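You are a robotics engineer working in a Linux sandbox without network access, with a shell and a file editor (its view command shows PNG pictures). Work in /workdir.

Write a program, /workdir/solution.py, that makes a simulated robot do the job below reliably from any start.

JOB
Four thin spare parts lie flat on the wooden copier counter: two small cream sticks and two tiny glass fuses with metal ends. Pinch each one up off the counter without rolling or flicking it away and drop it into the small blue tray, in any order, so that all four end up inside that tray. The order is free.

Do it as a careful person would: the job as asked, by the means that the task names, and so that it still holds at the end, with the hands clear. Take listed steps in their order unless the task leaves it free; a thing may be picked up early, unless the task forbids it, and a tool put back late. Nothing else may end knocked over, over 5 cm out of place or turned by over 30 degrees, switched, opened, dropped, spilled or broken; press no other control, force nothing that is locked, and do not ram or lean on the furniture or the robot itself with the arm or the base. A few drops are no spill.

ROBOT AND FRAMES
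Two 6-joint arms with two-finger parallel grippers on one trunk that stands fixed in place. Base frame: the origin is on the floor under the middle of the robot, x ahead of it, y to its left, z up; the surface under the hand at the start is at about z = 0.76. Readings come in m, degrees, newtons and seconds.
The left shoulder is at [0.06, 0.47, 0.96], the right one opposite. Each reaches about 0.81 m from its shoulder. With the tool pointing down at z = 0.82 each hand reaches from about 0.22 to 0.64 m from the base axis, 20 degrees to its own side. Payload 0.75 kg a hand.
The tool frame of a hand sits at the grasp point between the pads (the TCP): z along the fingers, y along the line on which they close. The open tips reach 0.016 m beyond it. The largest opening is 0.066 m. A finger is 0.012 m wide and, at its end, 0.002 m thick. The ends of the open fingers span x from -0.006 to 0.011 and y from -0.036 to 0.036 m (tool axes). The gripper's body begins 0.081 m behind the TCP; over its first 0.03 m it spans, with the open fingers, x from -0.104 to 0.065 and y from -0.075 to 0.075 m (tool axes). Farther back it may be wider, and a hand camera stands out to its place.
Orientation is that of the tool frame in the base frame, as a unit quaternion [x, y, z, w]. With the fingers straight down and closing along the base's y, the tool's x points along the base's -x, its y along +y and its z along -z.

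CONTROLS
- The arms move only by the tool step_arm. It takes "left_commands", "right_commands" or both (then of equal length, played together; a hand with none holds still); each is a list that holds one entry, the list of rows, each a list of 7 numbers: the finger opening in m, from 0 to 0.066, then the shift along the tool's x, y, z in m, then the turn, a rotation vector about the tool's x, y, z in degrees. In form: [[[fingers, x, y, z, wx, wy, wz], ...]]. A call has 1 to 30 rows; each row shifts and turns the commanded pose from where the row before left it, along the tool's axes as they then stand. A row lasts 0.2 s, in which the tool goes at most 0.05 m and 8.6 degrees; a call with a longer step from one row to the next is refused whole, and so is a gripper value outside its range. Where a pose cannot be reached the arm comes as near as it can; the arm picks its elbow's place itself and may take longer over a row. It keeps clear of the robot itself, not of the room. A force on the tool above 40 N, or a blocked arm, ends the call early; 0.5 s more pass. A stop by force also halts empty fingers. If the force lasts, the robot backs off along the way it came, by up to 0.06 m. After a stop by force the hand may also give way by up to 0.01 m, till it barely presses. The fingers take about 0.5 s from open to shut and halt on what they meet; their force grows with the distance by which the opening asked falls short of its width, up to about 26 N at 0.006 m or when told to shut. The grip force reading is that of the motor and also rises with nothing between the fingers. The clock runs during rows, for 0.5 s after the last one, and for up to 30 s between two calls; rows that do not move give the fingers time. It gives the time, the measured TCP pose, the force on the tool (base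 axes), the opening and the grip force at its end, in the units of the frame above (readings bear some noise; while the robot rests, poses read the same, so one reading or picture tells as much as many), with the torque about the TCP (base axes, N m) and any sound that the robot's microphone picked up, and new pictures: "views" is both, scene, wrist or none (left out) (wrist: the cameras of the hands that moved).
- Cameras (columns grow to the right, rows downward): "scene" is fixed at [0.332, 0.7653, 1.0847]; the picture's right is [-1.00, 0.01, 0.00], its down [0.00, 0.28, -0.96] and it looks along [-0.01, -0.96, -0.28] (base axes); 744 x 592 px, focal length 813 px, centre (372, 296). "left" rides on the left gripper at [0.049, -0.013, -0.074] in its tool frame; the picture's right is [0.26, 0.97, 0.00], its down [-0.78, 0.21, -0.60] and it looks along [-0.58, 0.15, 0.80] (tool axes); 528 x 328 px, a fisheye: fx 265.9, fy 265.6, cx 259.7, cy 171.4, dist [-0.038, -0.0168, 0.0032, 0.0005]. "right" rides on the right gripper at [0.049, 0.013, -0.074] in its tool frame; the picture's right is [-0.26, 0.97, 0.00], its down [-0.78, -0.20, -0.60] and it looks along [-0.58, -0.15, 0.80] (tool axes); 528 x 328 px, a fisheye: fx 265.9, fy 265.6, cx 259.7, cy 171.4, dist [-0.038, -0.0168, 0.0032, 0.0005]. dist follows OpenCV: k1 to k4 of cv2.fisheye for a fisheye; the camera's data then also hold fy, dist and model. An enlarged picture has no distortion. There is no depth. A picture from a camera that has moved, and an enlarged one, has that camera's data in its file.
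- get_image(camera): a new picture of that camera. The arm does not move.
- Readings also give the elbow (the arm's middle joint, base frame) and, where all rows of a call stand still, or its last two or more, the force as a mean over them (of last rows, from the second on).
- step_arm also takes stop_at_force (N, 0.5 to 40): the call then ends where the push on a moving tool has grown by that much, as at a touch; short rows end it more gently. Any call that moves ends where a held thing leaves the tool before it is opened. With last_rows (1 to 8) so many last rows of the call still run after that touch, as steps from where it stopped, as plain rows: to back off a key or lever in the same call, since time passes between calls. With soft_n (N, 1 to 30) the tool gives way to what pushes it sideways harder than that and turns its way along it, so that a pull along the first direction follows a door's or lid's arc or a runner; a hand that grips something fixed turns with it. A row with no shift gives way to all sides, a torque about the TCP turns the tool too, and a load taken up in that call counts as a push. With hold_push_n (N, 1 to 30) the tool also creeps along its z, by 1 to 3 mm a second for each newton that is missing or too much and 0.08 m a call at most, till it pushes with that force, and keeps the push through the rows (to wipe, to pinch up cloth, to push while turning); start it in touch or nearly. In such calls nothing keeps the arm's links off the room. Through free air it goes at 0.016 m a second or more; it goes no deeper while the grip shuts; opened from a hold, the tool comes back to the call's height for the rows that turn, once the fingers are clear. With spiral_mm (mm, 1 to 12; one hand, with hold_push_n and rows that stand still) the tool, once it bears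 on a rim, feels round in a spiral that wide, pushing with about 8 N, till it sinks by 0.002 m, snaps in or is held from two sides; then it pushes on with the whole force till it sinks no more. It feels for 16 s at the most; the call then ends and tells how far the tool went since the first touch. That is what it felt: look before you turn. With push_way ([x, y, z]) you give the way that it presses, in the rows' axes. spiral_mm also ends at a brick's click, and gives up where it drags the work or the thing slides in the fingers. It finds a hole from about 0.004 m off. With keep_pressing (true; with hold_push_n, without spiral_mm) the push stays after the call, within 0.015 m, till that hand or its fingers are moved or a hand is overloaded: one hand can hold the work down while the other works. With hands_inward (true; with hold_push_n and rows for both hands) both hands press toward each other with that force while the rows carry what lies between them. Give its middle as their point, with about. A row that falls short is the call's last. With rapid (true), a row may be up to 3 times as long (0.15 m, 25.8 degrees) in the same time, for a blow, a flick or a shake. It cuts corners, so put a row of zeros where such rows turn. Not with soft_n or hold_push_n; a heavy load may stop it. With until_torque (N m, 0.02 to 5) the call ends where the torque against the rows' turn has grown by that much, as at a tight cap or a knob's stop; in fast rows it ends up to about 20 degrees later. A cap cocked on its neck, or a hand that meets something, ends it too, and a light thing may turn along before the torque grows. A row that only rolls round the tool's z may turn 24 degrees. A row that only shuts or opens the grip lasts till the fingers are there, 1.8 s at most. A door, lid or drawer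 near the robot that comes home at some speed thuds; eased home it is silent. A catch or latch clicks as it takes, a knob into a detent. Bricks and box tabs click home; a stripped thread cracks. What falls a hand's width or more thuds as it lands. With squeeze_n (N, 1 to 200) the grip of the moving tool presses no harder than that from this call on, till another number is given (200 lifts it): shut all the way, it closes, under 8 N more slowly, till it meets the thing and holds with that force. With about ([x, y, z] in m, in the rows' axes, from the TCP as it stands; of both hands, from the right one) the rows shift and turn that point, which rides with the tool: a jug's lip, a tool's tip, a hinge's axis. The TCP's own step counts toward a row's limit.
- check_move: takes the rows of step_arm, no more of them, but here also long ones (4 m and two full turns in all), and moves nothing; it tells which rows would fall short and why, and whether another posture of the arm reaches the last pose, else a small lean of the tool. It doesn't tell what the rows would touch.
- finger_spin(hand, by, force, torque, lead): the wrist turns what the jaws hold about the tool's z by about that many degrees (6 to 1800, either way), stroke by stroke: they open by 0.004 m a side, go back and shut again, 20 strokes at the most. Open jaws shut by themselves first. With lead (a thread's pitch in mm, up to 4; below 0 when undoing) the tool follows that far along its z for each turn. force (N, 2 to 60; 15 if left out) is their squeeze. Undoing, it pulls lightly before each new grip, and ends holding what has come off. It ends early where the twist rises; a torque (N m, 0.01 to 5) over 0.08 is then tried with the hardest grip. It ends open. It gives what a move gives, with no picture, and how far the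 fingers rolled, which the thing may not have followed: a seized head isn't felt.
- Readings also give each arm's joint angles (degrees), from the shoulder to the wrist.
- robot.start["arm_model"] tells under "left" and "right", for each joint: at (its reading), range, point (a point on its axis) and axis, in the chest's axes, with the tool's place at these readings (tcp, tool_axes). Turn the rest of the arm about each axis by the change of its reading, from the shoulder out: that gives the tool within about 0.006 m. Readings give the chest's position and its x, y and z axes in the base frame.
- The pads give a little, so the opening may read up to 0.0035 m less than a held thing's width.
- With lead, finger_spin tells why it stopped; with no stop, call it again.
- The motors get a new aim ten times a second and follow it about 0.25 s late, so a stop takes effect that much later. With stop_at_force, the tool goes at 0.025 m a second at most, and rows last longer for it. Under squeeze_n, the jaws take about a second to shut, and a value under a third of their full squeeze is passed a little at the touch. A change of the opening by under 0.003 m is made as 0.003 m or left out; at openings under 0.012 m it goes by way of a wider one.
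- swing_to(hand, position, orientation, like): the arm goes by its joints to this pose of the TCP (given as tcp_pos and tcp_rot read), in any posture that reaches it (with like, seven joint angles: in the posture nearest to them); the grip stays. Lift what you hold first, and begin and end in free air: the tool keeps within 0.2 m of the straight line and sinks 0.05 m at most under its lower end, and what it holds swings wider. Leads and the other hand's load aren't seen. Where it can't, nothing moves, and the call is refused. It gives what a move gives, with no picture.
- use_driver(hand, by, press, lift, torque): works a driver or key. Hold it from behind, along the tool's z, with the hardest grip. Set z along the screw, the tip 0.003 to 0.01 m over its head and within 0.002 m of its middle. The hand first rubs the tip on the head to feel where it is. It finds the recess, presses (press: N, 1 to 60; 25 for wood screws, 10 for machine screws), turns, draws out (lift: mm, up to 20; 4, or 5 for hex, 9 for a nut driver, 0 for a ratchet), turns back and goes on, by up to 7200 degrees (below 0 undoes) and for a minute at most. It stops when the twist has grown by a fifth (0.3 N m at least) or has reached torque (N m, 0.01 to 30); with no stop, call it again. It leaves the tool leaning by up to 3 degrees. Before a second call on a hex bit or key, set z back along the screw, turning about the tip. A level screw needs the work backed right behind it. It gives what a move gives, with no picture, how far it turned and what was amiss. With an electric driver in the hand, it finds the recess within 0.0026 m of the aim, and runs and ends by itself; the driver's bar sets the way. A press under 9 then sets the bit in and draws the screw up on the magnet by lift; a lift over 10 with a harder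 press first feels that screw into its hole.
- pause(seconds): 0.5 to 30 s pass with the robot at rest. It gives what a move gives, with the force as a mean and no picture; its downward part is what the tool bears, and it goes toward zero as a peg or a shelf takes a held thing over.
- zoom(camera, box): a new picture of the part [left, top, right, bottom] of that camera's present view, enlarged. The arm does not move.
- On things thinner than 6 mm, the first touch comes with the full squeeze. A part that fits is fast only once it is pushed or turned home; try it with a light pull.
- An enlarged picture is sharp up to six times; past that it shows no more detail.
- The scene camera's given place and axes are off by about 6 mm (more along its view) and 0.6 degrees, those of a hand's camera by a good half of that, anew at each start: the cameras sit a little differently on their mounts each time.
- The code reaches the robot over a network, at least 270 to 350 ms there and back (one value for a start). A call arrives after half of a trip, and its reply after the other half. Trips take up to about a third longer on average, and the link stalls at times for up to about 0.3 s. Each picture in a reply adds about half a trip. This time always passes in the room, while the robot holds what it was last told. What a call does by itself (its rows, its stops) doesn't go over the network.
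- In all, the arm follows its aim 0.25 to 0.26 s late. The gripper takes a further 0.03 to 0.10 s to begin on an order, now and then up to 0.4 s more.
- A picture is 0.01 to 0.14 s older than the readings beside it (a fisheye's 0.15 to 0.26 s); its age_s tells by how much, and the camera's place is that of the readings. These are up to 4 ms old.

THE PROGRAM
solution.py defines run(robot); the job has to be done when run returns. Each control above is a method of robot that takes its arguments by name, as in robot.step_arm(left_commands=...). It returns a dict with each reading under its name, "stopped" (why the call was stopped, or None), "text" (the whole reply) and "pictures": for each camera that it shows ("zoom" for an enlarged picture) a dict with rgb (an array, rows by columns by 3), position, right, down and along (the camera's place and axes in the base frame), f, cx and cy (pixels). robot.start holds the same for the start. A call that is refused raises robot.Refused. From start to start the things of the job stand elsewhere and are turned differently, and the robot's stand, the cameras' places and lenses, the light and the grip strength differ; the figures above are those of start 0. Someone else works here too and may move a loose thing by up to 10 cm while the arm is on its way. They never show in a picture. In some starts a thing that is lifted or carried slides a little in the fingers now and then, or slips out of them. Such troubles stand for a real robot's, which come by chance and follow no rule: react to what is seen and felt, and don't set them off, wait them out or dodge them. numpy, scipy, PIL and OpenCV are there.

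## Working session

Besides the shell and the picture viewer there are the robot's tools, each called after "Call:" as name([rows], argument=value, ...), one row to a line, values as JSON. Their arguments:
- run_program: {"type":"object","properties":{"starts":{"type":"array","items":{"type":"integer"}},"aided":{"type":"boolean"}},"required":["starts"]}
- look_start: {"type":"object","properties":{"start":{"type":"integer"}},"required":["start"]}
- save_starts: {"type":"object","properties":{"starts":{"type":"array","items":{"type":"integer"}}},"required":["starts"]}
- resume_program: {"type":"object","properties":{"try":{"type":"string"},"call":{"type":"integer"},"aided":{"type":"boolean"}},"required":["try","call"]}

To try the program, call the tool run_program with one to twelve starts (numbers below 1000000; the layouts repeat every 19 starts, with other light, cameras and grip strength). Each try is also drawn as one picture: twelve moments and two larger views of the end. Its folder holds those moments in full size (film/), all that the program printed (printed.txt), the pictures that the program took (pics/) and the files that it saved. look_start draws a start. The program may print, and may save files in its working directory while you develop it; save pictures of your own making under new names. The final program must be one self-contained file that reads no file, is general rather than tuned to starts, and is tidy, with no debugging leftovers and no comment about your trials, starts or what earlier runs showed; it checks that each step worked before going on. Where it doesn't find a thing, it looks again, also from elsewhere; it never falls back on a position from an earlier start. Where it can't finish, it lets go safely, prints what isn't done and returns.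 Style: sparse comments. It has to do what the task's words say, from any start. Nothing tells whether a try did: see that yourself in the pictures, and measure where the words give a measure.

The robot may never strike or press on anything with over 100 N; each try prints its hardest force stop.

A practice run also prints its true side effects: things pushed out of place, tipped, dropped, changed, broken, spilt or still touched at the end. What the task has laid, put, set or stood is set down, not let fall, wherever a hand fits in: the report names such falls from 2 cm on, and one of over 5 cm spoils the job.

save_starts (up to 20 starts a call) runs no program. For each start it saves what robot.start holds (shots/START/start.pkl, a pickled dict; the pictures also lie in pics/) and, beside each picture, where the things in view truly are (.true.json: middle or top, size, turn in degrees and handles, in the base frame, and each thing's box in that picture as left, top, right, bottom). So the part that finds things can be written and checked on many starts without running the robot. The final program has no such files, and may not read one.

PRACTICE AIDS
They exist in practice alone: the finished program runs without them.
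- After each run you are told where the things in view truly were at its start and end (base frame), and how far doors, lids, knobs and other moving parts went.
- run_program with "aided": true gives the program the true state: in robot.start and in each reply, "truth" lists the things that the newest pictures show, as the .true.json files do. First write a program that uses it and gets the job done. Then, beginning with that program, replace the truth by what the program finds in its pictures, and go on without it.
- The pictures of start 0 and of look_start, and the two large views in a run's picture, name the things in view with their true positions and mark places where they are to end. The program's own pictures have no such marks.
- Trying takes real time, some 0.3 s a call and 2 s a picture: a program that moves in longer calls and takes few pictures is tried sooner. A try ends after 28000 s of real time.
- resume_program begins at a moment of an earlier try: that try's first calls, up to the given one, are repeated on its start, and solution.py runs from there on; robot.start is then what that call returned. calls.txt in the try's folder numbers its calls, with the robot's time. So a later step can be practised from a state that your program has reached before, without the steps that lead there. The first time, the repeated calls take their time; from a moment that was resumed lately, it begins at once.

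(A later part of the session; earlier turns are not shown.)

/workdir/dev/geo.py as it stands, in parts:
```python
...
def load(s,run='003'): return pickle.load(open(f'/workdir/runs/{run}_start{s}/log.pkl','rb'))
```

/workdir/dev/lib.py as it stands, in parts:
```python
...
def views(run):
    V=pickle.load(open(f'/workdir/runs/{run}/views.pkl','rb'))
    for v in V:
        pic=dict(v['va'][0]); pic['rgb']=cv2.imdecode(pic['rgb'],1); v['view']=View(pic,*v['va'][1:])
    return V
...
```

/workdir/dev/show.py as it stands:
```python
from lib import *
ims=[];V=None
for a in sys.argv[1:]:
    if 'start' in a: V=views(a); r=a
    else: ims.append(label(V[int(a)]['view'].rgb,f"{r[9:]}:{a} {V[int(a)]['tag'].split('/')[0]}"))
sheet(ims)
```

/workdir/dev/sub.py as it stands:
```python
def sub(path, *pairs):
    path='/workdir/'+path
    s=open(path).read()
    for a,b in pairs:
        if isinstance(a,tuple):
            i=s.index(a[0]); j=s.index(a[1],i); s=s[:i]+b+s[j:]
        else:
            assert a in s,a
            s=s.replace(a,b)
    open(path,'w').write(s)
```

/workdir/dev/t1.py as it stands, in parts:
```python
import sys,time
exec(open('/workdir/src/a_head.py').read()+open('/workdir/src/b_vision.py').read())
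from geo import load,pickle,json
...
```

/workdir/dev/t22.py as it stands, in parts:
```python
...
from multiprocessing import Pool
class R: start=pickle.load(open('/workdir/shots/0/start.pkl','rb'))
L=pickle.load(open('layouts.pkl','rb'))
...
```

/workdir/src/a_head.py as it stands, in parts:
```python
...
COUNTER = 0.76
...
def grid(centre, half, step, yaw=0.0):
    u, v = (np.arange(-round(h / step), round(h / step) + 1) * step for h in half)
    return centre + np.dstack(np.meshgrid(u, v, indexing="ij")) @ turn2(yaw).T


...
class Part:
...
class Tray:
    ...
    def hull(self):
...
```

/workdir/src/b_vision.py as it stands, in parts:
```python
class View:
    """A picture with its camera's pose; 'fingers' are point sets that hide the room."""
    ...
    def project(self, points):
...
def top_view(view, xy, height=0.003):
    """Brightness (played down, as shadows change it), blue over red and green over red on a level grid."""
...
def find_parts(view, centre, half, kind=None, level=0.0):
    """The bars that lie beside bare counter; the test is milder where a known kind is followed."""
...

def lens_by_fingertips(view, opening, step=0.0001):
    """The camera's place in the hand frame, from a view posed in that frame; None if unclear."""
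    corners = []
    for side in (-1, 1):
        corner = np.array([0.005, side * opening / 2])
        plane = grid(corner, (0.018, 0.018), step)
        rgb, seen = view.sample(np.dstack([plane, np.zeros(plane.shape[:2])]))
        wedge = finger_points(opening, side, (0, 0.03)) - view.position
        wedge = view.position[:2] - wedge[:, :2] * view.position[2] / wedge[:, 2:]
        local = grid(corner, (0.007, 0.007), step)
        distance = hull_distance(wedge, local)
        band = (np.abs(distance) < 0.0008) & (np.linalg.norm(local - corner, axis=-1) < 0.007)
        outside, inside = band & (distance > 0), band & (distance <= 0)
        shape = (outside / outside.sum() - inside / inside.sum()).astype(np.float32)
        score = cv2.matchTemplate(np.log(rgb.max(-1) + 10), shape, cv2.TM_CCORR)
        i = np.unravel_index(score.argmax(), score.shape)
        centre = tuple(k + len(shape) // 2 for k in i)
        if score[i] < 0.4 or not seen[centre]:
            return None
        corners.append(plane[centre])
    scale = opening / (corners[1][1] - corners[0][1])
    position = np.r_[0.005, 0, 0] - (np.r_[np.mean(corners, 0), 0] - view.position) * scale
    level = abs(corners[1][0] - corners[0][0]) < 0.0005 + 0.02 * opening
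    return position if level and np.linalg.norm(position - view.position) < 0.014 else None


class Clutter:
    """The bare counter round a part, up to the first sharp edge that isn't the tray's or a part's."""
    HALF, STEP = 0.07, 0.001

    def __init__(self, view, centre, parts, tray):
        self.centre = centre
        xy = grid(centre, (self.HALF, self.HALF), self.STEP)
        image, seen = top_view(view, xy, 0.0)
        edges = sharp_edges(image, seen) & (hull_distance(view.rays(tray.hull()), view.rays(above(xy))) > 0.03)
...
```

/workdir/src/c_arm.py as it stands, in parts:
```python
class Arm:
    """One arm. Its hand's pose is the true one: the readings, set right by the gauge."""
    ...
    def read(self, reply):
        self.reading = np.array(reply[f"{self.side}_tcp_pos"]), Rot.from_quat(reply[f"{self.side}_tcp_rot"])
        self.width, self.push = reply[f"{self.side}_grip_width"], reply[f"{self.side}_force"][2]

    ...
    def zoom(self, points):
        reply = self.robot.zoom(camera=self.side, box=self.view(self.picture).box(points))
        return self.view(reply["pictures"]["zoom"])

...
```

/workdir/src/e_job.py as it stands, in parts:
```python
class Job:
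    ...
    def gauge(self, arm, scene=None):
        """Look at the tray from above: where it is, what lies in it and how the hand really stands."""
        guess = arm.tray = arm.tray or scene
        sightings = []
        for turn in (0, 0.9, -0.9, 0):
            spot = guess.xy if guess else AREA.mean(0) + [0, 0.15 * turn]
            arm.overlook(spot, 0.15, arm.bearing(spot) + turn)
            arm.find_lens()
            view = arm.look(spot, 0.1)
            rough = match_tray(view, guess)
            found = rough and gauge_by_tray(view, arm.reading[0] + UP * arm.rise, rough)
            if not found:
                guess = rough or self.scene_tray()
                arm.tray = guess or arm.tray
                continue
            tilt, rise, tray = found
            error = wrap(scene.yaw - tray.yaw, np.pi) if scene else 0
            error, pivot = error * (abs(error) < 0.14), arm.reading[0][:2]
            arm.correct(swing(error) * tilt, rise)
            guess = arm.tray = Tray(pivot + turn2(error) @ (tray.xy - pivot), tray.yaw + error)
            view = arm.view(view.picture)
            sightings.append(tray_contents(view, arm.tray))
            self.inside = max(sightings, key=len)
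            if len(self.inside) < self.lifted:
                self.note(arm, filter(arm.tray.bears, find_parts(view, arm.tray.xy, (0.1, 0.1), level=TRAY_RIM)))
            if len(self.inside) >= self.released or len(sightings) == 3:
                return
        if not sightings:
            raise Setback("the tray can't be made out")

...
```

Call:
run_program(starts=[606,55,74,93])

```text
start 606: the program ran to its end; ended at 377 s after 198 calls; force stops 0; side effects: none; picture: runs/017_start606/film.png
truly, at the start (base frame, m): bridge saddle middle [0.568, 0.234, 0.762], turned 60.0 degrees; label dish top [0.461, 0.004, 0.764], turned -84.0 degrees; bridge saddle middle [0.34, -0.127, 0.762], turned 8.0 degrees; glass fuse middle [0.404, 0.163, 0.763], turned -112.0 degrees; glass fuse middle [0.497, -0.173, 0.763], turned 126.0 degrees; rubber stamp middle [0.53, -0.27, 0.799], turned -90.0 degrees; label dish middle [0.461, 0.004, 0.77], turned -84.0 degrees; index card middle [0.43, -0.38, 0.761], turned -90.0 degrees; card in a pouch middle [0.45, 0.4, 0.761], turned -87.0 degrees
truly, at the end (base frame, m): bridge saddle middle [0.459, 0.022, 0.766], turned 42.0 degrees; label dish top [0.461, -0.001, 0.764], turned -84.0 degrees; bridge saddle middle [0.483, 0.002, 0.766], turned 8.0 degrees; glass fuse middle [0.449, 0.002, 0.767], turned -110.0 degrees; glass fuse middle [0.453, -0.026, 0.767], turned -85.0 degrees; index card middle [0.43, -0.38, 0.761], turned -90.0 degrees; card in a pouch middle [0.45, 0.4, 0.761], turned -87.0 degrees; rubber stamp middle [0.53, -0.27, 0.799], turned -90.0 degrees; card in a pouch middle [0.45, 0.57, 0.761], turned -90.0 degrees; label dish middle [0.461, -0.001, 0.77], turned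 -84.0 degrees; pouch press lid middle [0.706, 0.49, 0.855], turned to -0.0 degrees (shut 0.0, open 85.0)
truly, parts that move: pouch press power switch turns from 0 (shut) to 46 (open) degrees: -0 at the start, -0 to -0 on the way, -0 at the end; pouch press lid turns from 0 (shut) to 85 (open) degrees: -0 at the start, -0 to -0 on the way, -0 at the end; comb punch lever turns from 0 (shut) to 60 (open) degrees: -0 at the start, -0 to -0 on the way, -0 at the end
Setback: a fingertip met something above the counter
Setback: the part isn't where it was seen
Setback: the part isn't where it was seen
All parts are in the tray.

start 55: the program ran to its end; ended at 235 s after 134 calls; force stops 0; side effects: none; picture: runs/017_start55/film.png
truly, at the start (base frame, m): bridge saddle middle [0.568, 0.234, 0.762], turned 60.0 degrees; label dish top [0.461, 0.004, 0.764], turned -84.0 degrees; bridge saddle middle [0.34, -0.127, 0.762], turned 8.0 degrees; glass fuse middle [0.404, 0.163, 0.763], turned -112.0 degrees; glass fuse middle [0.497, -0.173, 0.763], turned 126.0 degrees; label dish middle [0.461, 0.004, 0.77], turned -84.0 degrees; card in a pouch middle [0.45, 0.4, 0.761], turned -87.0 degrees; comb punch lever middle [0.779, 0.12, 1.026], turned to -0.0 degrees (shut 0.0, open 60.0); rubber stamp middle [0.53, -0.27, 0.799], turned -90.0 degrees
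truly, at the end (base frame, m): bridge saddle middle [0.471, 0.026, 0.766], turned 17.0 degrees; label dish top [0.46, 0.006, 0.764], turned -84.0 degrees; bridge saddle middle [0.453, 0.008, 0.766], turned 2.0 degrees; glass fuse middle [0.483, -0.029, 0.767], turned -27.0 degrees; glass fuse middle [0.471, -0.019, 0.767], turned 152.0 degrees; index card middle [0.43, -0.38, 0.761], turned -90.0 degrees; card in a pouch middle [0.45, 0.4, 0.761], turned -87.0 degrees; rubber stamp middle [0.53, -0.27, 0.799], turned -90.0 degrees; card in a pouch middle [0.45, 0.57, 0.761], turned -90.0 degrees; pouch press power switch middle [0.575, 0.55, 0.787], turned to -0.0 degrees (shut 0.0, open 46.0); label dish middle [0.46, 0.006, 0.77], turned -84.0 degrees; pouch press lid middle [0.706, 0.49, 0.855], turned to -0.0 degrees (shut 0.0, open 85.0)
truly, parts that move: comb punch lever turns from 0 (shut) to 60 (open) degrees: -0 at the start, -0 to -0 on the way, -0 at the end; pouch press power switch turns from 0 (shut) to 46 (open) degrees: -0 at the start, -0 to -0 on the way, -0 at the end; pouch press lid turns from 0 (shut) to 85 (open) degrees: -0 at the start, -0 to -0 on the way, -0 at the end
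All parts are in the tray.

start 74: the program ran to its end; ended at 310 s after 179 calls; force stops 0; side effects: none; picture: runs/017_start74/film.png
truly, at the start (base frame, m): bridge saddle middle [0.568, 0.234, 0.762], turned 60.0 degrees; label dish top [0.461, 0.004, 0.764], turned -84.0 degrees; bridge saddle middle [0.34, -0.127, 0.762], turned 8.0 degrees; glass fuse middle [0.404, 0.163, 0.763], turned -112.0 degrees; glass fuse middle [0.497, -0.173, 0.763], turned 126.0 degrees; label dish middle [0.461, 0.004, 0.77], turned -84.0 degrees; card in a pouch middle [0.45, 0.4, 0.761], turned -87.0 degrees; rubber stamp middle [0.53, -0.27, 0.799], turned -90.0 degrees; index card middle [0.43, -0.38, 0.761], turned -90.0 degrees; comb punch lever middle [0.779, 0.12, 1.026], turned to -0.0 degrees (shut 0.0, open 60.0)
truly, at the end (base frame, m): bridge saddle middle [0.46, 0.027, 0.766], turned 43.0 degrees; label dish top [0.461, 0.004, 0.764], turned -84.0 degrees; bridge saddle middle [0.439, -0.039, 0.766], turned 8.0 degrees; glass fuse middle [0.45, 0.005, 0.767], turned -94.0 degrees; glass fuse middle [0.465, -0.015, 0.767], turned 140.0 degrees; index card middle [0.43, -0.38, 0.761], turned -90.0 degrees; card in a pouch middle [0.45, 0.4, 0.761], turned -87.0 degrees; rubber stamp middle [0.53, -0.27, 0.799], turned -90.0 degrees; card in a pouch middle [0.45, 0.57, 0.761], turned -90.0 degrees; label dish middle [0.461, 0.004, 0.77], turned -84.0 degrees; pouch press lid middle [0.706, 0.49, 0.855], turned to -0.0 degrees (shut 0.0, open 85.0)
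truly, parts that move: comb punch lever turns from 0 (shut) to 60 (open) degrees: -0 at the start, -0 to -0 on the way, -0 at the end; pouch press lid turns from 0 (shut) to 85 (open) degrees: -0 at the start, -0 to -0 on the way, -0 at the end; pouch press power switch turns from 0 (shut) to 46 (open) degrees: -0 at the start, -0 to -0 on the way, -0 at the end
Setback: the part isn't held
Setback: the right arm was stopped: stopped in row 9 (right hand): the held thing left the tool; the commanded pose is now the measured one
All parts are in the tray.

start 93: the program ran to its end; ended at 297 s after 159 calls; force stops 0; side effects: none; picture: runs/017_start93/film.png
truly, at the start (base frame, m): bridge saddle middle [0.568, 0.234, 0.762], turned 60.0 degrees; label dish top [0.461, 0.004, 0.764], turned -84.0 degrees; bridge saddle middle [0.34, -0.127, 0.762], turned 8.0 degrees; glass fuse middle [0.404, 0.163, 0.763], turned -112.0 degrees; glass fuse middle [0.497, -0.173, 0.763], turned 126.0 degrees; label dish middle [0.461, 0.004, 0.77], turned -84.0 degrees; card in a pouch middle [0.45, 0.4, 0.761], turned -87.0 degrees; rubber stamp middle [0.53, -0.27, 0.799], turned -90.0 degrees; index card middle [0.43, -0.38, 0.761], turned -90.0 degrees
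truly, at the end (base frame, m): bridge saddle middle [0.453, 0.025, 0.766], turned 44.0 degrees; label dish top [0.461, 0.004, 0.764], turned -84.0 degrees; bridge saddle middle [0.463, -0.01, 0.766], turned 51.0 degrees; glass fuse middle [0.47, 0.029, 0.767], turned -142.0 degrees; glass fuse middle [0.456, -0.036, 0.767], turned 139.0 degrees; index card middle [0.43, -0.38, 0.761], turned -90.0 degrees; card in a pouch middle [0.45, 0.4, 0.761], turned -87.0 degrees; rubber stamp middle [0.53, -0.27, 0.799], turned -90.0 degrees; card in a pouch middle [0.45, 0.57, 0.761], turned -90.0 degrees; label dish middle [0.461, 0.004, 0.77], turned -84.0 degrees; pouch press lid middle [0.706, 0.49, 0.855], turned to -0.0 degrees (shut 0.0, open 85.0)
truly, parts that move: pouch press lid turns from 0 (shut) to 85 (open) degrees: -0 at the start, -0 to -0 on the way, -0 at the end; comb punch lever turns from 0 (shut) to 60 (open) degrees: -0 at the start, -0 to -0 on the way, -0 at the end
Setback: the right arm was stopped: stopped in row 5 (right hand): the held thing left the tool; the commanded pose is now the measured one
All parts are in the tray.
```

```bash
cd /workdir; cp dev/final_016.py solution.py; python3 dev/summ.py 017 | cut -c1-330
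```

```text
== 017_start55
 |in0 z1 |S |in0 z5 |S
  18 r stick[339.7 -130. ] m0.37 | yaw6 lean-30 roll2 skew0 off[0. 0. 3.4] w40 open55 cost30.7 |touch 8.7 n4 miss[1.9 -0.7 2.2] Fz13.1 |w0.0396 |in1 z13
  45 l stick[572.2 231.4] m0.37 | yaw-30 lean15 roll0 skew0 off[-5. 0. 1.3] w8 open22 cost1.0 |touch 4.2 n6 miss[0.7 -1.1 2.4] Fz16.5 |w0.0072 |in2 z20
  75 r fuse[501.4 -179.7] m0.41 | yaw36 lean20 roll-6 skew0 off[0.3 0. 2.7] w6 open20 cost1.7 |touch -2.4 n7 miss[0.9 0.8 2.1] Fz14.7 |w0.0053 |in3 z26
 106 l fuse[405.1 162.3] m0.43 | yaw-24 lean-5 roll0 skew0 off[1.7 0. 0.4] w6 open20 cost0.6 |touch -0.7 n4 miss[0.1 -0.3 2.5] Fz11.6 |w0.0055 |in4 z32
== 017_start606
 |in0 z1 |S |in0 z5 |S
  19 l stick[564.7 231. ] m0.36 | yaw-30 lean20 roll0 skew0 off[3. 0. 1.7] w8 open22 cost1.0 |touch 0.5 n5 miss[0.7 -1.1 2.5] Fz8.9 |w0.007 |in1 z14
  48 r stick[337.8 -127.4] m0.39 | yaw7 lean-30 roll2 skew0 off[-1.5 0. 3.4] w40 open55 cost26.3 |touch 8.0 n5 miss[2.4 -0.2 2.5] Fz16.2 |!! carry a fingertip met something above the counter z19
  79 l fuse[397.9 156.9] m0.41 | yaw-23 lean-5 roll0 skew0 off[1.7 0. 0.4] w6 open20 cost0.7 |touch -1.5 n5 miss[0.2 -0. 2.4] Fz13.2 |w0.0056 |in2 z28
 109 r stick[339.6 -129.8] m0.33 | yaw186 lean25 roll0 skew0 off[1.5 0. 2.1] w40 open60 cost25.1 |touch 5.8 n4 miss[2.1 -0.4 2.5] Fz16.3 |w0.0396 |in3 z34
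 135 r stick[326.5 -331. ] m0.46 |!! carry the part isn't where it was seen z35
 141 r stick[326.3 -209.3] m0.53 |!! carry the part isn't where it was seen z38 |in3 z41 |S |in4 z45 |S
 162 r fuse[493.7 -176. ] m0.34 | yaw35 lean10 roll0 skew0 off[2. 0. 0.9] w6 open20 cost0.3 |touch -0.1 n8 miss[0.2 0.3 2.5] Fz12.8 |w0.0056 |in4 z53
== 017_start74
 |in0 z1 |S |in0 z5 |S
  18 r stick[338.8 -130.9] m0.41 | yaw7 lean-30 roll2 skew0 off[-1.5 0. 3.4] w40 open55 cost28.4 |touch 7.5 n5 miss[1.4 0.5 2.5] Fz15.1 |touch 4.8 n9 miss[0.4 0.5 1.8] Fz2.3 |w0.0 |!! carry the part isn't held z13
  57 l stick[571.5 231.8] m0.42 | yaw-30 lean20 roll0 skew0 off[3. 0. 1.7] w8 open22 cost1.0 |touch 0.1 n6 miss[2. -0.2 2.4] Fz8.6 |w0.0073 |in1 z21
  86 r fuse[501.7 -176.7] m0.42 | yaw36 lean20 roll0 skew0 off[0.3 0. 1.7] w6 open20 cost1.6 |touch 0.3 n5 miss[0.3 0.5 2.4] Fz8.9 |w0.0053 |in2 z27
 115 l fuse[404.3 161.2] m0.45 | yaw-23 lean-5 roll0 skew0 off[1.7 0. 0.4] w6 open20 cost0.5 |touch -1.2 n5 miss[0.9 0.1 2.4] Fz14.4 |w0.0056 |in3 z33
 144 r stick[339.6 -132.2] m0.34 | yaw187 lean25 roll-2 skew0 off[1.5 0. 3.1] w40 open60 cost25.9 |touch 4.6 n5 miss[3. -0.9 2.7] Fz15.6 |touch -0.1 n5 miss[1.4 0. 2.4] Fz15. |w0.0396 |!! carry the right arm was stopped: stopped in row 9 (right hand): the held thing left the tool; the commanded pose is now the measured one z39 |
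== 017_start93
 |in0 z1 |S |in0 z5 |S
  19 l stick[573.8 228.4] m0.35 | yaw-31 lean20 roll0 skew0 off[3. 0. 1.7] w8 open22 cost1.0 |touch 7.9 n5 miss[0.5 -0.6 2.4] Fz15.8 |w0.0067 |in1 z14
  48 r stick[343.1 -129.9] m0.36 | yaw6 lean-30 roll2 skew0 off[0. 0. 3.5] w40 open60 cost33.8 |touch 7.1 n5 miss[0.8 0.8 2.6] Fz11.4 |w0.0392 |!! carry the right arm was stopped: stopped in row 5 (right hand): the held thing left the tool; the commanded pose is now the measured one z18
  71 r stick[351.3 -131.4] m0.29 | yaw351 lean-20 roll0 skew0 off[-1.5 0. 1.7] w40 open60 cost10.8 |touch 5.3 n4 miss[0.9 0.2 2.3] Fz18.1 |w0.0532 |w0.0389 |in2 z26
 100 l fuse[408.7 157.6] m0.41 | yaw-23 lean-5 roll0 skew0 off[1.7 0. 0.4] w6 open20 cost0.4 |touch -0.9 n5 miss[-0.9 0.5 2.4] Fz14.2 |w0.0056 |in3 z32
 129 r fuse[503.4 -178.1] m0.47 | yaw34 lean-0 roll-6 skew0 off[5.3 0. 1. ] w6 open20 cost2.0 |touch -1.2 n6 miss[0.8 0.2 2.5] Fz8.6 |w0.0059 |in4 z38
```

```bash
cd /workdir; grep -n "tray_contents" runs/017_start606/log.txt | cut -c1-250; cat dev/lib.py; cd dev; python3 show.py 017_start606 41 45 35 38 15 16 18 19
```

```text
11:[  6 t9]    tray_contents -> ()
27:[ 14 t30]    tray_contents -> ()
88:[ 47 t89]    tray_contents -> (stick[-24.   0.] y35 m0.00 [0])
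197:[108 t186]    tray_contents -> (stick[-24.   0.] y35 m0.00 [0], stick[ -2. -11.] y65 m0.00 [0])
248:[135 t240]    tray_contents -> (stick[-22.   0.] y35 m0.00 [0], stick[ 0. 22.] y5 m0.00 [0], stick[ -4. -11.] y65 m0.00 [0])
289:[149 t280]    tray_contents -> (stick[-22.   0.] y35 m0.00 [0], stick[ 0. 22.] y5 m0.00 [0], stick[ -4. -11.] y65 m0.00 [0])
305:[157 t300]    tray_contents -> (stick[-2. 22.] y5 m0.00 [0], stick[-25.   0.] y35 m0.00 [0], stick[ -4. -10.] y60 m0.00 [0], stick[ 50. -36.] y140 m0.00 [0])
369:[193 t362]    tray_contents -> (stick[-22.   0.] y35 m0.00 [0], stick[ 0. 22.] y5 m0.00 [0], stick[ 25. -10.] y85 m0.00 [0], stick[ -4. -12.] y65 m0.00 [0])
import sys,time,pickle,glob,json
exec(''.join(open(f).read() for f in sorted(glob.glob('/workdir/src/*.py'))))
np.set_printoptions(precision=2,suppress=True,linewidth=220)
def views(run):
    V=pickle.load(open(f'/workdir/runs/{run}/views.pkl','rb'))
    for v in V:
        pic=dict(v['va'][0]); pic['rgb']=cv2.imdecode(pic['rgb'],1); v['view']=View(pic,*v['va'][1:])
    return V
def sheet(ims,name='m1',cols=4,size=390):
    ims=[cv2.resize(i,(size,size),interpolation=cv2.INTER_AREA) for i in ims]
    while len(ims)%cols: ims.append(np.zeros_like(ims[0]))
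    cv2.imwrite(f'/workdir/pics/{name}.png',np.vstack([np.hstack(ims[i:i+cols]) for i in range(0,len(ims),cols)])[...,::-1])
def label(im,t):
    im=im.copy(); cv2.putText(im,t,(5,22),0,0.7,(0,255,0),2); return im
```

View /workdir/pics/m1.png

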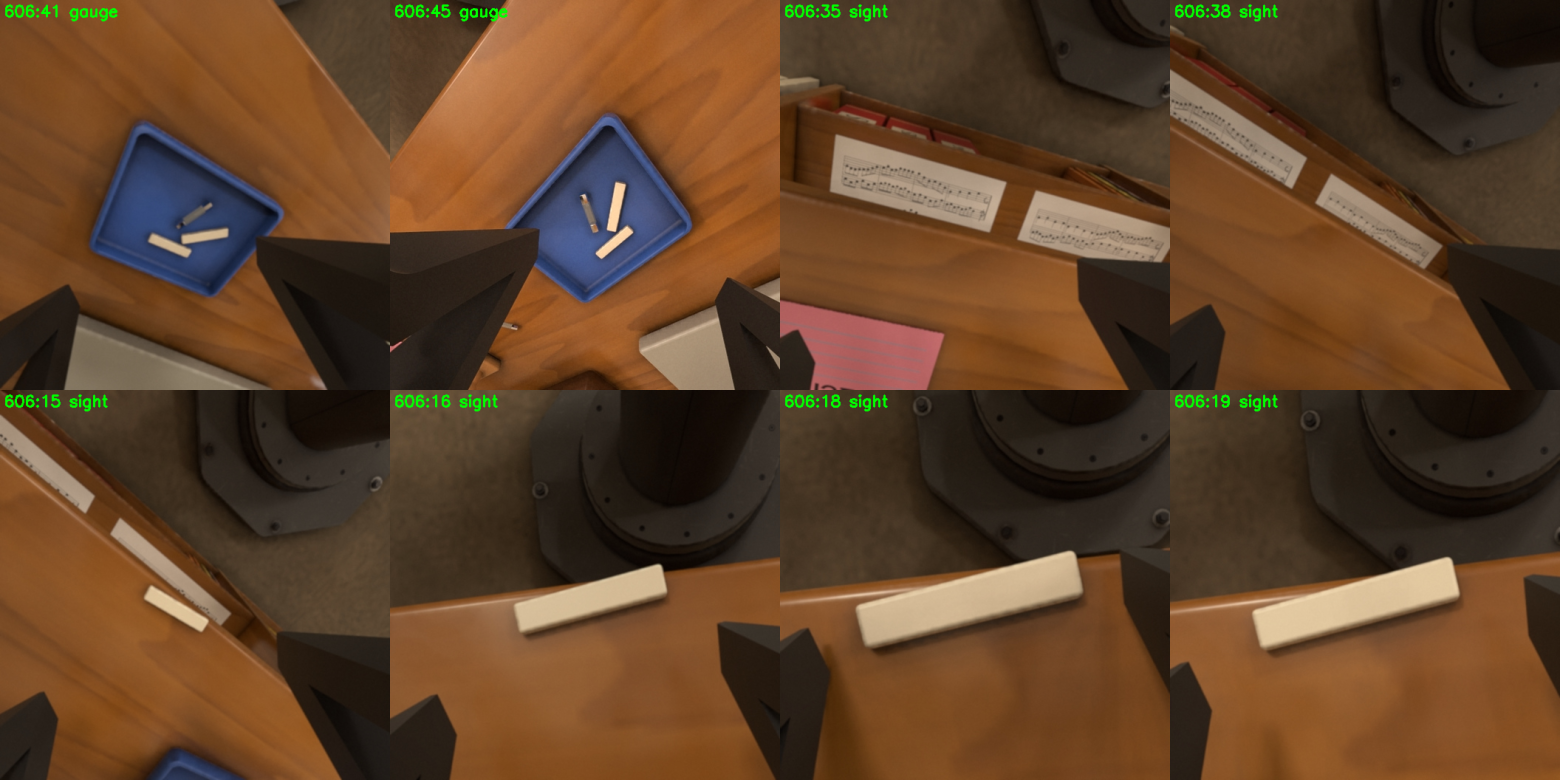

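```bash
cd /workdir/dev; cat > t24.py <<'E'
from lib import *
import os
L=pickle.load(open('layouts.pkl','rb'))
out=[]
for d in sorted(glob.glob('/workdir/runs/0*/views.pkl')):
    run=d.split('/')[-2]
    if int(run[:3])<9: continue
    k=int(run.split('start')[1])%19
    comb=np.array([t['centre'][:2] for t in L[k] if t['name']=='comb punch'][0],float); edge=comb[0]-0.40
    for i,v in enumerate(views(run)):
        if v['tag'].startswith('sight/approach') and v['tip'][2]>COUNTER+0.09:
            w=v['view']; P=find_parts(w,v['centre'][:2],(0.07,0.07))
            P=[p for p in P if np.linalg.norm(p.xy-v['centre'][:2])<0.04]
            if P: out.append(dict(run=run,i=i,k=k,edge=edge,side=v['side'],va=v['va'],tray=v['tray'],part=(P[0].xy,P[0].yaw,P[0].kind),others=[(p.xy,p.yaw,p.kind) for p in find_parts(w,P[0].xy,(0.07,0.07)) if np.linalg.norm(p.xy-P[0].xy)>0.005]))
pickle.dump(out,open('looks.pkl','wb')); print(len(out),sum(o['part'][0][0]-o['edge']<0.07 for o in out))
E
python3 t24.py; cat >> lib.py <<'E'
def looks():
    O=pickle.load(open('/workdir/dev/looks.pkl','rb'))
    for o in O:
        pic=dict(o['va'][0]); pic['rgb']=cv2.imdecode(pic['rgb'],1); o['view']=View(pic,*o['va'][1:])
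        o['part']=Part(*o['part']); o['others']=[Part(*p) for p in o['others']]; o['tray']=Tray(*o['tray'])
    return O
E
cat > t25.py <<'E'
from lib import *
rows=[];ims=[]
for o in looks():
    c=o['part'].xy; best=np.zeros(71)
    for yaw in np.radians(np.arange(-6,7,1)):
        xy=grid(c,(0.07,0.07),0.001,yaw); image,seen=top_view(o['view'],xy,0.0)
        seen=binary_erosion(seen,iterations=3)
        s=np.linalg.norm(np.gradient(cv2.GaussianBlur(image*np.float32([2,1,1]),(0,0),0.8),axis=0),axis=-1)
        s=cv2.dilate(s,np.ones((3,1)))
        best=np.maximum(best,[np.percentile(s[i][seen[i]],25) if seen[i].sum()>70 else 0 for i in range(71)])
    e=int(round((o['edge']-c[0])*1000))+70
    on=best[max(e+16,0):].max(initial=0)
    at=best[max(e-14,0):max(e+14,0)].max(initial=0)
    first=np.where(best>0.03)[0]
    rows.append((e,at,on))
    if e>0 or on>0.025: print(o['run'],o['i'],'edge at',e-70,'cam',round((o['view'].position[0]-o['edge'])*1000),f'at{at:.3f} on{on:.3f}','first',first.max()-70 if len(first) else None)
rows=np.array(rows); print(np.percentile(rows[:,2],[50,90,99]))
E
python3 t25.py
```

```text
Still running in the background as job /tmp/bash_jobs.1000/3c8fc6affb9a (pid 6462).
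```

```bash
cd /workdir/dev; grep -n -B8 -A3 "^\[157 t300\]    tray_contents" ../runs/017_start606/log.txt | cut -c1-200; cat > t26.py <<'E'
from lib import *
V=views('017_start606'); v=V[45]; w=v['view']; print(v['tray'])
im=w.rgb.copy()
for f in w.fingers:
    h=cv2.convexHull(np.float32(w.project(f))); cv2.polylines(im,[np.int32(h)],True,(0,255,0),1)
t=Tray(*v['tray']); cv2.polylines(im,[np.int32(cv2.convexHull(np.float32(w.project(t.hull()))))],True,(255,0,0),1)
cv2.imwrite('/workdir/pics/m1.png',im[...,::-1])
E
python3 t26.py; cat t17.py
```

```text
297-[153 t291]    find_parts -> (fuse[ 493.7 -176. ] y36 m0.34 [33.5   6.88  0.89  0.05 -0.37 -1.21  0.    0.06 22.    0.6   0.17 78.69])
298-[153 t291] >> park (., right)
299-[154 t297]       move r [ 330. -330.  220.] R[0. 0. 0.] miss [ 0.5 -0.7  2.3] D0.389 F [14.1  5.3 -0.5] w65.9 g0.0
300-[154 t297] >> gauge (., left, None)
301-[155 t300]       move l [431.5  53.4 150. ] R[-49.6 -10.    0. ] miss [-0.   1.  -1.8] D0.547 F [-16.8  20.7  -5.5] w65.5 g0.0
302-[156 t300]       zoom 44 find_lens/gauge/attempt/search
303-[157 t300]       zoom 45 gauge/attempt/search
304-[157 t300]    correct left [-2.7  1.   0.6] rise-0.7 lens [ 44.  -13.  -89.5]
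305:[157 t300]    tray_contents -> (stick[-2. 22.] y5 m0.00 [0], stick[-25.   0.] y35 m0.00 [0], stick[ -4. -10.] y60 m0.00 [0], stick[ 50. -36.] y140 m0.00 [0])
306-[157 t300] >> survey (., left, 0.4200, 0.1500, 0.2000, 0.0000)
307-[158 t305]       move l [420. 150. 200.] R[0. 0. 0.] miss [ 1.8 -2.2  0.1] D0.528 F [ 17.1 -17.3   1.5] w65.5 g0.1
308-[159 t305]       zoom 46 survey/attempt/search
(array([0.46, 0.  ]), np.float64(-1.4527317656087957))
from lib import *
C=pickle.load(open('trayviews.pkl','rb')); ims=[]; bad=0
for c in C:
    view=View(*c['va']); tray=Tray(*c['tray']); P=tray_contents(view,tray)
    if len(P)!=c['n'] or ('all' in sys.argv and c['n']==4):
        bad+=len(P)!=c['n']; print(c['r'],c['i'],c['n'],len(P))
        local=grid(np.zeros(2),(0.065,0.065),0.00033); rgb,seen=view.sample(above(tray.xy+local@turn2(tray.yaw).T,0.007))
        im=np.clip(rgb*1.3,0,255).astype(np.uint8).copy()
        for p in P:
            a,b=[((p.xy+s*0.016*unit(p.yaw)+0.065)/0.00033)[::-1].astype(int) for s in (-1,1)]
            cv2.line(im,tuple(map(int,a)),tuple(map(int,b)),(255,0,0),1)
        ims.append(label(im,f"{c['r'][:3]}_{c['r'][9:]}:{c['i']} {len(P)}/{c['n']}"))
print(bad,'of',len(C))
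if ims: sheet(ims[:30],cols=6 if len(ims)>12 else 4,size=260 if len(ims)>12 else 390)
```

View /workdir/pics/m1.png

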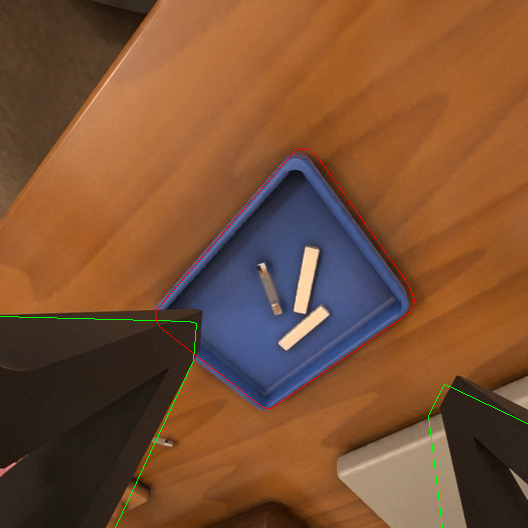

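```bash
cd /workdir; for f in runs/0{09,10,11,12,13,14,15,17}*/log.txt; do n=$(grep -c "zoom.*find_lens" $f); [ $n -gt 2 ] && echo $f $n $(grep "zoom.*find_lens" $f | awk '{print $(NF-1)}' | tr '\n' ' '); done; grep "correct" runs/017_start606/log.txt; cd dev; python3 show.py 017_start606 $(grep "zoom.*find_lens" ../runs/017_start606/log.txt | awk '{print $(NF-1)}')
```

```text
runs/014_start45/log.txt 4 0 4 35 42
runs/014_start46/log.txt 3 0 4 19
runs/017_start55/log.txt 3 0 4 19
runs/017_start606/log.txt 5 0 4 13 27 44
runs/017_start93/log.txt 3 0 4 13
[  6 t9]    correct left [-2.8  0.8  0.6] rise-0.8 lens [ 44.  -13.  -89.5]
[ 14 t30]    correct right [-5.1 -0.5  1.5] rise-1.3 lens [ 43.8  10.  -87.2]
[ 47 t89]    correct left [-2.7  1.1  0.6] rise-0.8 lens [ 44.  -13.  -89.5]
[108 t186]    correct left [-2.5  1.1  0.6] rise-0.9 lens [ 44.  -13.  -89.5]
[135 t240]    correct right [-5.2 -0.2  1.5] rise-2.9 lens [ 43.8  10.  -87.2]
[149 t280]    correct right [-5.1 -0.2  1.5] rise-2.6 lens [ 43.8  10.  -87.2]
[157 t300]    correct left [-2.7  1.   0.6] rise-0.7 lens [ 44.  -13.  -89.5]
[193 t362]    correct right [-5.2 -0.3  1.5] rise-3.0 lens [ 43.8  10.  -87.2]
```

View /workdir/pics/m1.png

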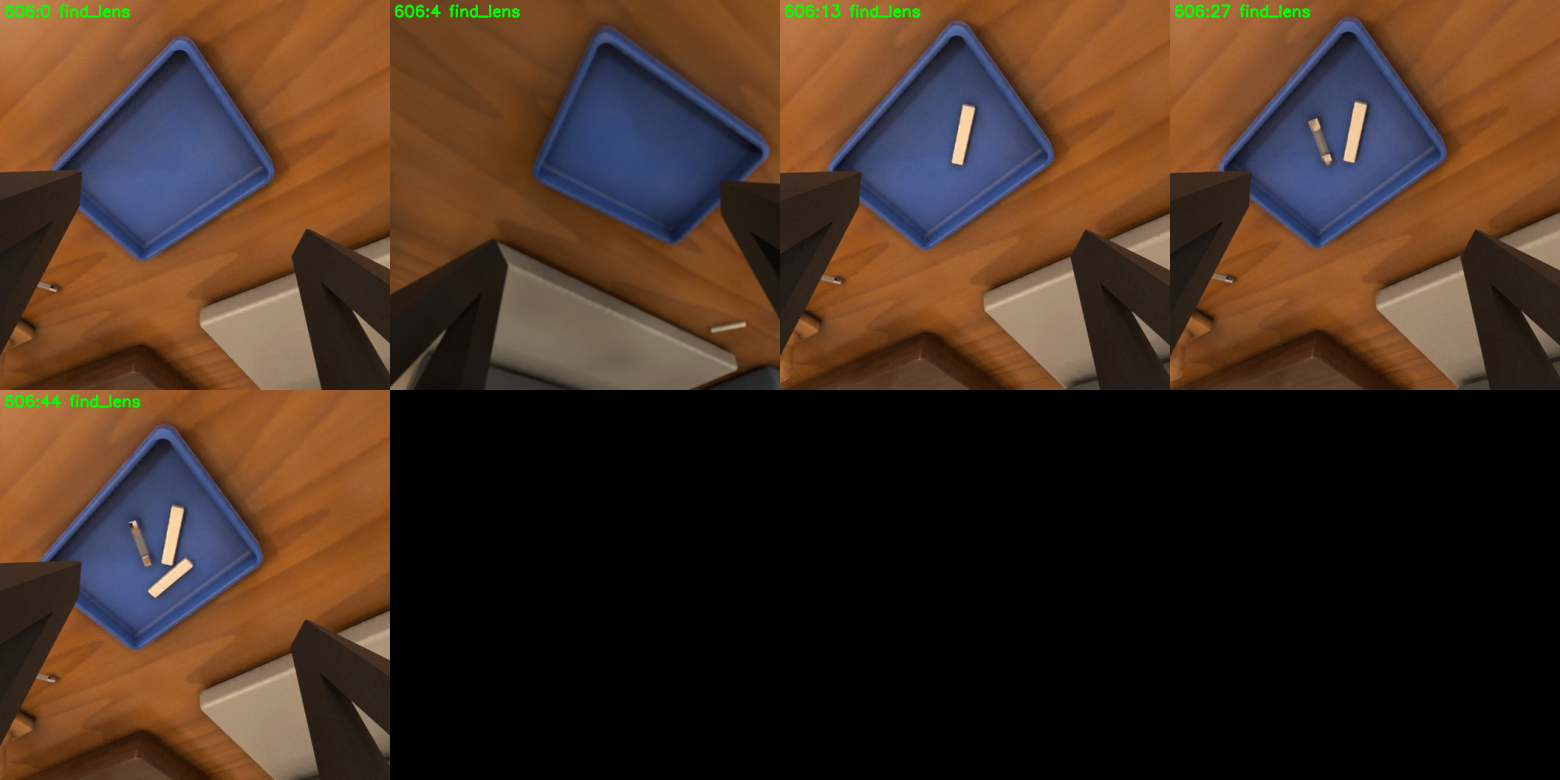

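```bash
cd /workdir/dev; cat > t27.py <<'E'
from lib import *
import inspect
class R: start=pickle.load(open('/workdir/shots/0/start.pkl','rb'))
src=open('/workdir/src/b_vision.py').read(); src=src[src.index('def lens_by_fingertips'):src.index('class Clutter')]
src=src.replace("        if score[i] < 0.4 or not seen[centre]:\n            return None\n","        D.append((score[i],seen[centre],*(plane[centre]-corner)*1000))\n")
exec(src); out=[]
for d in sorted(glob.glob('/workdir/runs/0*/views.pkl')):
    run=d.split('/')[-2]
    if int(run[:3])<9: continue
    for i,v in enumerate(pickle.load(open(d,'rb'))):
        if not v['tag'].startswith('find_lens'): continue
        pic=dict(v['va'][0]); pic['rgb']=cv2.imdecode(pic['rgb'],1); arm=Arm(R,v['side']); D=[]
        f=v['va'][3]; opening=np.linalg.norm(f[0][0]-f[1][0])
        r=lens_by_fingertips(View(pic,arm.lens,arm.mount),opening); D=np.array(D,float)
        out.append((run,i,v['side'],v['va'][0],opening))
        if r is None or D[:,0].min()<0.5 or abs(D[1,2]-D[0,2])>1.2: print(run,i,v['side'],f'{opening*1000:.1f}','score',D[:,0],'seen',D[:,1],'off',D[0,2:],D[1,2:],'level',round(D[1,2]-D[0,2],2),r is None)
pickle.dump(out,open('lens.pkl','wb')); print(len(out))
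E
python3 t27.py; cat /tmp/bash_jobs.1000/3c8fc6affb9a/stdout
```

```text
009_start20 0 left 65.9 score [0.8 0.5] seen [1. 1.] off [0.9 2.9] [-0.1 -0.4] level -1.0 False
009_start34 2 right 66.0 score [0.69 0.45] seen [1. 1.] off [-0.6  0. ] [-0.2  1.1] level 0.4 False
010_start26 0 left 66.0 score [0.46 0.85] seen [1. 1.] off [ 2.5 -0.2] [ 2.1 -0.3] level -0.4 False
010_start26 4 right 66.0 score [0.72 0.47] seen [1. 1.] off [-0.5 -4.3] [-0.2 -3.2] level 0.3 False
010_start28 4 right 65.9 score [0.76 0.41] seen [1. 1.] off [ 0.6 -4.3] [ 1.1 -2.4] level 0.5 False
010_start34 6 right 66.0 score [0.71 0.45] seen [1. 1.] off [-0.6  0. ] [-0.2  1.1] level 0.4 False
010_start37 4 right 66.1 score [0.45 0.72] seen [1. 1.] off [ 2.1 -0.8] [3.  0.4] level 0.9 False
011_start21 0 left 66.0 score [0.5  0.76] seen [1. 1.] off [1.1 1.7] [ 0.5 -3.8] level -0.6 False
011_start22 4 right 65.9 score [0.44 0.76] seen [1. 1.] off [ 0.3 -5.8] [0.4 1.5] level 0.1 False
011_start28 4 right 65.9 score [0.76 0.41] seen [1. 1.] off [ 0.6 -4.3] [ 1.1 -2.4] level 0.5 False
012_start21 0 left 66.0 score [0.5  0.77] seen [1. 1.] off [1.1 1.6] [ 0.5 -3.8] level -0.6 False
012_start22 4 right 65.9 score [0.43 0.78] seen [1. 1.] off [ 0.3 -5.8] [0.4 1.5] level 0.1 False
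012_start26 0 left 66.0 score [0.48 0.86] seen [1. 1.] off [ 2.5 -0.2] [ 2.1 -0.3] level -0.4 False
012_start26 4 right 66.0 score [0.72 0.48] seen [1. 1.] off [-0.5 -4.3] [-0.2 -3.2] level 0.3 False
013_start29 0 left 66.0 score [0.49 0.79] seen [1. 1.] off [ 0.9 -1.4] [ 0.5 -2.2] level -0.4 False
014_start45 4 right 65.9 score [0.69 0.4 ] seen [1. 1.] off [0.5 0.5] [-2.4 11. ] level -2.9 True
014_start45 35 right 65.9 score [0.69 0.4 ] seen [1. 1.] off [0.5 0.5] [-2.4 11. ] level -2.9 True
014_start45 42 right 65.8 score [0.69 0.41] seen [1. 1.] off [0.5 0.6] [0.7 1.6] level 0.2 False
014_start46 0 left 65.9 score [0.52 0.84] seen [1. 1.] off [ 7.3 -3.1] [ 2.6 -4.6] level -4.7 True
014_start47 0 left 65.9 score [0.49 0.49] seen [1. 1.] off [2.4 0.7] [ 1.9 -1. ] level -0.5 False
015_start29 0 left 66.0 score [0.48 0.78] seen [1. 1.] off [ 0.9 -1.4] [ 0.4 -2.2] level -0.5 False
017_start55 0 left 66.0 score [0.39 0.77] seen [1. 1.] off [-1.4  3.4] [-1.9  0.4] level -0.5 False
017_start606 0 left 65.9 score [0.35 0.77] seen [1. 1.] off [  0.1 -11. ] [3.4 1.9] level 3.3 True
017_start606 4 right 65.9 score [0.59 0.44] seen [1. 1.] off [-1.1  1.9] [-0.4  3.6] level 0.7 False
017_start606 13 left 65.5 score [0.37 0.63] seen [1. 1.] off [  0.1 -11. ] [3.4 1.9] level 3.3 True
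017_start606 27 left 65.5 score [0.38 0.64] seen [1. 1.] off [ 1. -8.] [3.3 1.9] level 2.3 True
017_start606 44 left 65.5 score [0.38 0.68] seen [1. 1.] off [3.8 1.3] [3.3 1.9] level -0.5 False
017_start93 0 left 66.1 score [0.37 0.78] seen [1. 1.] off [-5.5 -8.1] [-1.4 -1.7] level 4.1 True
017_start93 4 right 66.1 score [0.64 0.43] seen [1. 1.] off [1.4 2.5] [1.7 2.4] level 0.3 False
017_start93 13 left 65.8 score [0.47 0.7 ] seen [1. 1.] off [-0.9  3.5] [-1.4 -1.5] level -0.5 False
92
```

```bash
cd /workdir/dev; python3 - <<'E'
from sub import sub
sub('src/b_vision.py',("""        score = cv2.matchTemplate(np.log(rgb.max(-1) + 10), shape, cv2.TM_CCORR)
""","""        finger = np.median(rgb[rgb.max(-1) <= np.percentile(rgb.max(-1), 10)], 0)
        score = cv2.matchTemplate(np.log((rgb + 10) / (finger + 10)).max(-1), shape, cv2.TM_CCORR)
"""))
sub('src/e_job.py',("if len(self.inside) >= self.released or len(sightings) == 3:","if (arm.lens_found and len(self.inside) >= self.released) or len(sightings) == 3:"))
E
cat > t28.py <<'E'
from lib import *
class R: start=pickle.load(open('/workdir/shots/0/start.pkl','rb'))
def load(f,name):
    src=open(f).read(); src=src[src.index('def lens_by_fingertips'):src.index('class Clutter')].replace('def lens_by_fingertips','def '+name)
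    exec(src.replace("        if score[i] < 0.4 or not seen[centre]:\n            return None\n","        D.append((score[i],seen[centre],*(plane[centre]-corner)*1000))\n"),globals())
load('/workdir/src/b_vision.py','new'); load('src_014/b_vision.py','old'); S=[]
for run,i,side,pic,opening in pickle.load(open('lens.pkl','rb')):
    pic=dict(pic); pic['rgb']=cv2.imdecode(pic['rgb'],1); arm=Arm(R,side); D=[]
    a=old(View(pic,arm.lens,arm.mount),opening); b=new(View(pic,arm.lens,arm.mount),opening); D=np.array(D,float); S.append((D[:2,0].min(),D[2:,0].min(),abs(D[3,2]-D[2,2])))
    if a is None or b is None or np.linalg.norm(a-b)>0.0005 or D[2:,0].min()<0.47: print(run,i,side,'score',D[:,0],'off',D[2,2:],D[3,2:],None if a is None else a*1000,None if b is None else b*1000)
print(np.percentile(S,[0,10,50,100],axis=0))
E
python3 t28.py; cat /tmp/bash_jobs.1000/3c8fc6affb9a/stdout
```

```text
009_start20 0 left score [0.8  0.5  0.88 0.55] off [0.9 2.9] [-2.1 10.7] [ 45.63 -15.   -94.22] None
010_start37 4 right score [0.45 0.72 0.44 0.82] off [ 2.1 -0.8] [2.9 0.4] [ 40.8   12.96 -87.9 ] [ 40.85  12.96 -87.9 ]
011_start22 4 right score [0.44 0.76 0.44 0.76] off [ 0.3 -5.8] [0.4 1.5] [ 39.8   13.64 -80.57] [ 39.8   13.64 -80.57]
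012_start22 4 right score [0.43 0.78 0.43 0.77] off [ 0.3 -5.8] [0.4 1.5] [ 39.8   13.64 -80.57] [ 39.8   13.64 -80.57]
014_start45 4 right score [0.69 0.4  0.69 0.62] off [0.5 0.5] [0.6 1.7] None [ 42.76  11.69 -87.9 ]
014_start45 35 right score [0.69 0.4  0.69 0.65] off [0.5 0.5] [0.6 1.8] None [ 42.71  11.62 -87.77]
014_start46 0 left score [0.52 0.84 0.58 0.84] off [ 7.2 -3.2] [ 2.6 -4.6] None None
014_start47 0 left score [0.49 0.49 0.62 0.51] off [2.3 0.6] [-0.4  9.7] [ 42.83 -13.19 -91.87] None
017_start606 0 left score [0.35 0.77 0.51 0.76] off [3.6 1.2] [3.4 1.9] None [ 40.13 -14.4  -88.56]
017_start606 13 left score [0.37 0.63 0.54 0.62] off [3.6 1.2] [3.4 1.9] None [ 40.12 -14.4  -88.55]
017_start606 27 left score [0.38 0.64 0.54 0.63] off [3.6 1.2] [3.3 1.9] None [ 40.17 -14.4  -88.55]
017_start93 0 left score [0.37 0.78 0.52 0.77] off [-1.2  3.4] [-1.4 -1.7] None [ 48.67 -15.01 -96.98]
[[0.35 0.43 0.  ]
 [0.41 0.54 0.1 ]
 [0.61 0.69 0.2 ]
 [0.85 0.84 4.6 ]]
```

```bash
cd /workdir/dev; python3 - <<'E'
from sub import sub
sub('src/b_vision.py',(("        outside, inside = band & (distance > 0)","        if score[i] < 0.4"),"""        inward = (local - corner)[band & (distance <= 0)].mean(0)
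        left = (local - corner) @ [-inward[1], inward[0]] > 0
        finger = np.median(rgb[rgb.max(-1) <= np.percentile(rgb.max(-1), 10)], 0)
        image, score = np.log((rgb + 10) / (finger + 10)).max(-1), 1
        for edge in (band & left, band & ~left):
            outside, inside = edge & (distance > 0), edge & (distance <= 0)
            shape = (outside / outside.sum() - inside / inside.sum()).astype(np.float32)
            score *= np.sqrt(np.maximum(cv2.matchTemplate(image, shape, cv2.TM_CCORR), 0))
        i = np.unravel_index(score.argmax(), score.shape)
        centre = tuple(k + len(local) // 2 for k in i)
"""))
E
sed -n '/^def lens_by_fingertips/,/^class Clutter/p' ../src/b_vision.py; python3 t28.py; cat /tmp/bash_jobs.1000/3c8fc6affb9a/stdout
```

```text
def lens_by_fingertips(view, opening, step=0.0001):
    """The camera's place in the hand frame, from a view posed in that frame; None if unclear."""
    corners = []
    for side in (-1, 1):
        corner = np.array([0.005, side * opening / 2])
        plane = grid(corner, (0.018, 0.018), step)
        rgb, seen = view.sample(np.dstack([plane, np.zeros(plane.shape[:2])]))
        wedge = finger_points(opening, side, (0, 0.03)) - view.position
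        wedge = view.position[:2] - wedge[:, :2] * view.position[2] / wedge[:, 2:]
        local = grid(corner, (0.007, 0.007), step)
        distance = hull_distance(wedge, local)
        band = (np.abs(distance) < 0.0008) & (np.linalg.norm(local - corner, axis=-1) < 0.007)
        inward = (local - corner)[band & (distance <= 0)].mean(0)
        left = (local - corner) @ [-inward[1], inward[0]] > 0
        finger = np.median(rgb[rgb.max(-1) <= np.percentile(rgb.max(-1), 10)], 0)
        image, score = np.log((rgb + 10) / (finger + 10)).max(-1), 1
        for edge in (band & left, band & ~left):
            outside, inside = edge & (distance > 0), edge & (distance <= 0)
            shape = (outside / outside.sum() - inside / inside.sum()).astype(np.float32)
            score *= np.sqrt(np.maximum(cv2.matchTemplate(image, shape, cv2.TM_CCORR), 0))
        i = np.unravel_index(score.argmax(), score.shape)
        centre = tuple(k + len(local) // 2 for k in i)
        if score[i] < 0.4 or not seen[centre]:
            return None
        corners.append(plane[centre])
    scale = opening / (corners[1][1] - corners[0][1])
    position = np.r_[0.005, 0, 0] - (np.r_[np.mean(corners, 0), 0] - view.position) * scale
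    level = abs(corners[1][0] - corners[0][0]) < 0.0005 + 0.02 * opening
    return position if level and np.linalg.norm(position - view.position) < 0.014 else None


class Clutter:
010_start37 4 right score [0.45 0.72 0.43 0.82] off [ 2.1 -0.8] [2.9 0.4] [ 40.8   12.96 -87.9 ] [ 40.85  12.96 -87.9 ]
011_start22 4 right score [0.44 0.76 0.44 0.76] off [ 0.3 -5.8] [0.4 1.5] [ 39.8   13.64 -80.57] [ 39.8   13.64 -80.57]
012_start22 4 right score [0.43 0.78 0.43 0.77] off [ 0.3 -5.8] [0.4 1.5] [ 39.8   13.64 -80.57] [ 39.8   13.64 -80.57]
014_start45 4 right score [0.69 0.4  0.68 0.62] off [0.5 0.5] [0.6 1.7] None [ 42.76  11.69 -87.9 ]
014_start45 35 right score [0.69 0.4  0.68 0.64] off [0.5 0.5] [0.6 1.8] None [ 42.71  11.62 -87.77]
014_start46 0 left score [0.52 0.84 0.54 0.83] off [ 7.2 -3.1] [ 2.6 -4.6] None None
017_start606 0 left score [0.35 0.77 0.46 0.76] off [3.6 1.2] [3.4 1.9] None [ 40.13 -14.4  -88.56]
017_start606 13 left score [0.37 0.63 0.51 0.62] off [3.6 1.2] [3.3 1.9] None [ 40.17 -14.4  -88.55]
017_start606 27 left score [0.38 0.64 0.51 0.62] off [3.6 1.2] [3.3 1.9] None [ 40.17 -14.4  -88.55]
017_start93 0 left score [0.37 0.78 0.51 0.77] off [-1.2  3.4] [-1.4 -1.7] None [ 48.67 -15.01 -96.98]
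[[0.35 0.43 0.  ]
 [0.41 0.51 0.1 ]
 [0.61 0.68 0.3 ]
 [0.85 0.84 4.6 ]]
```

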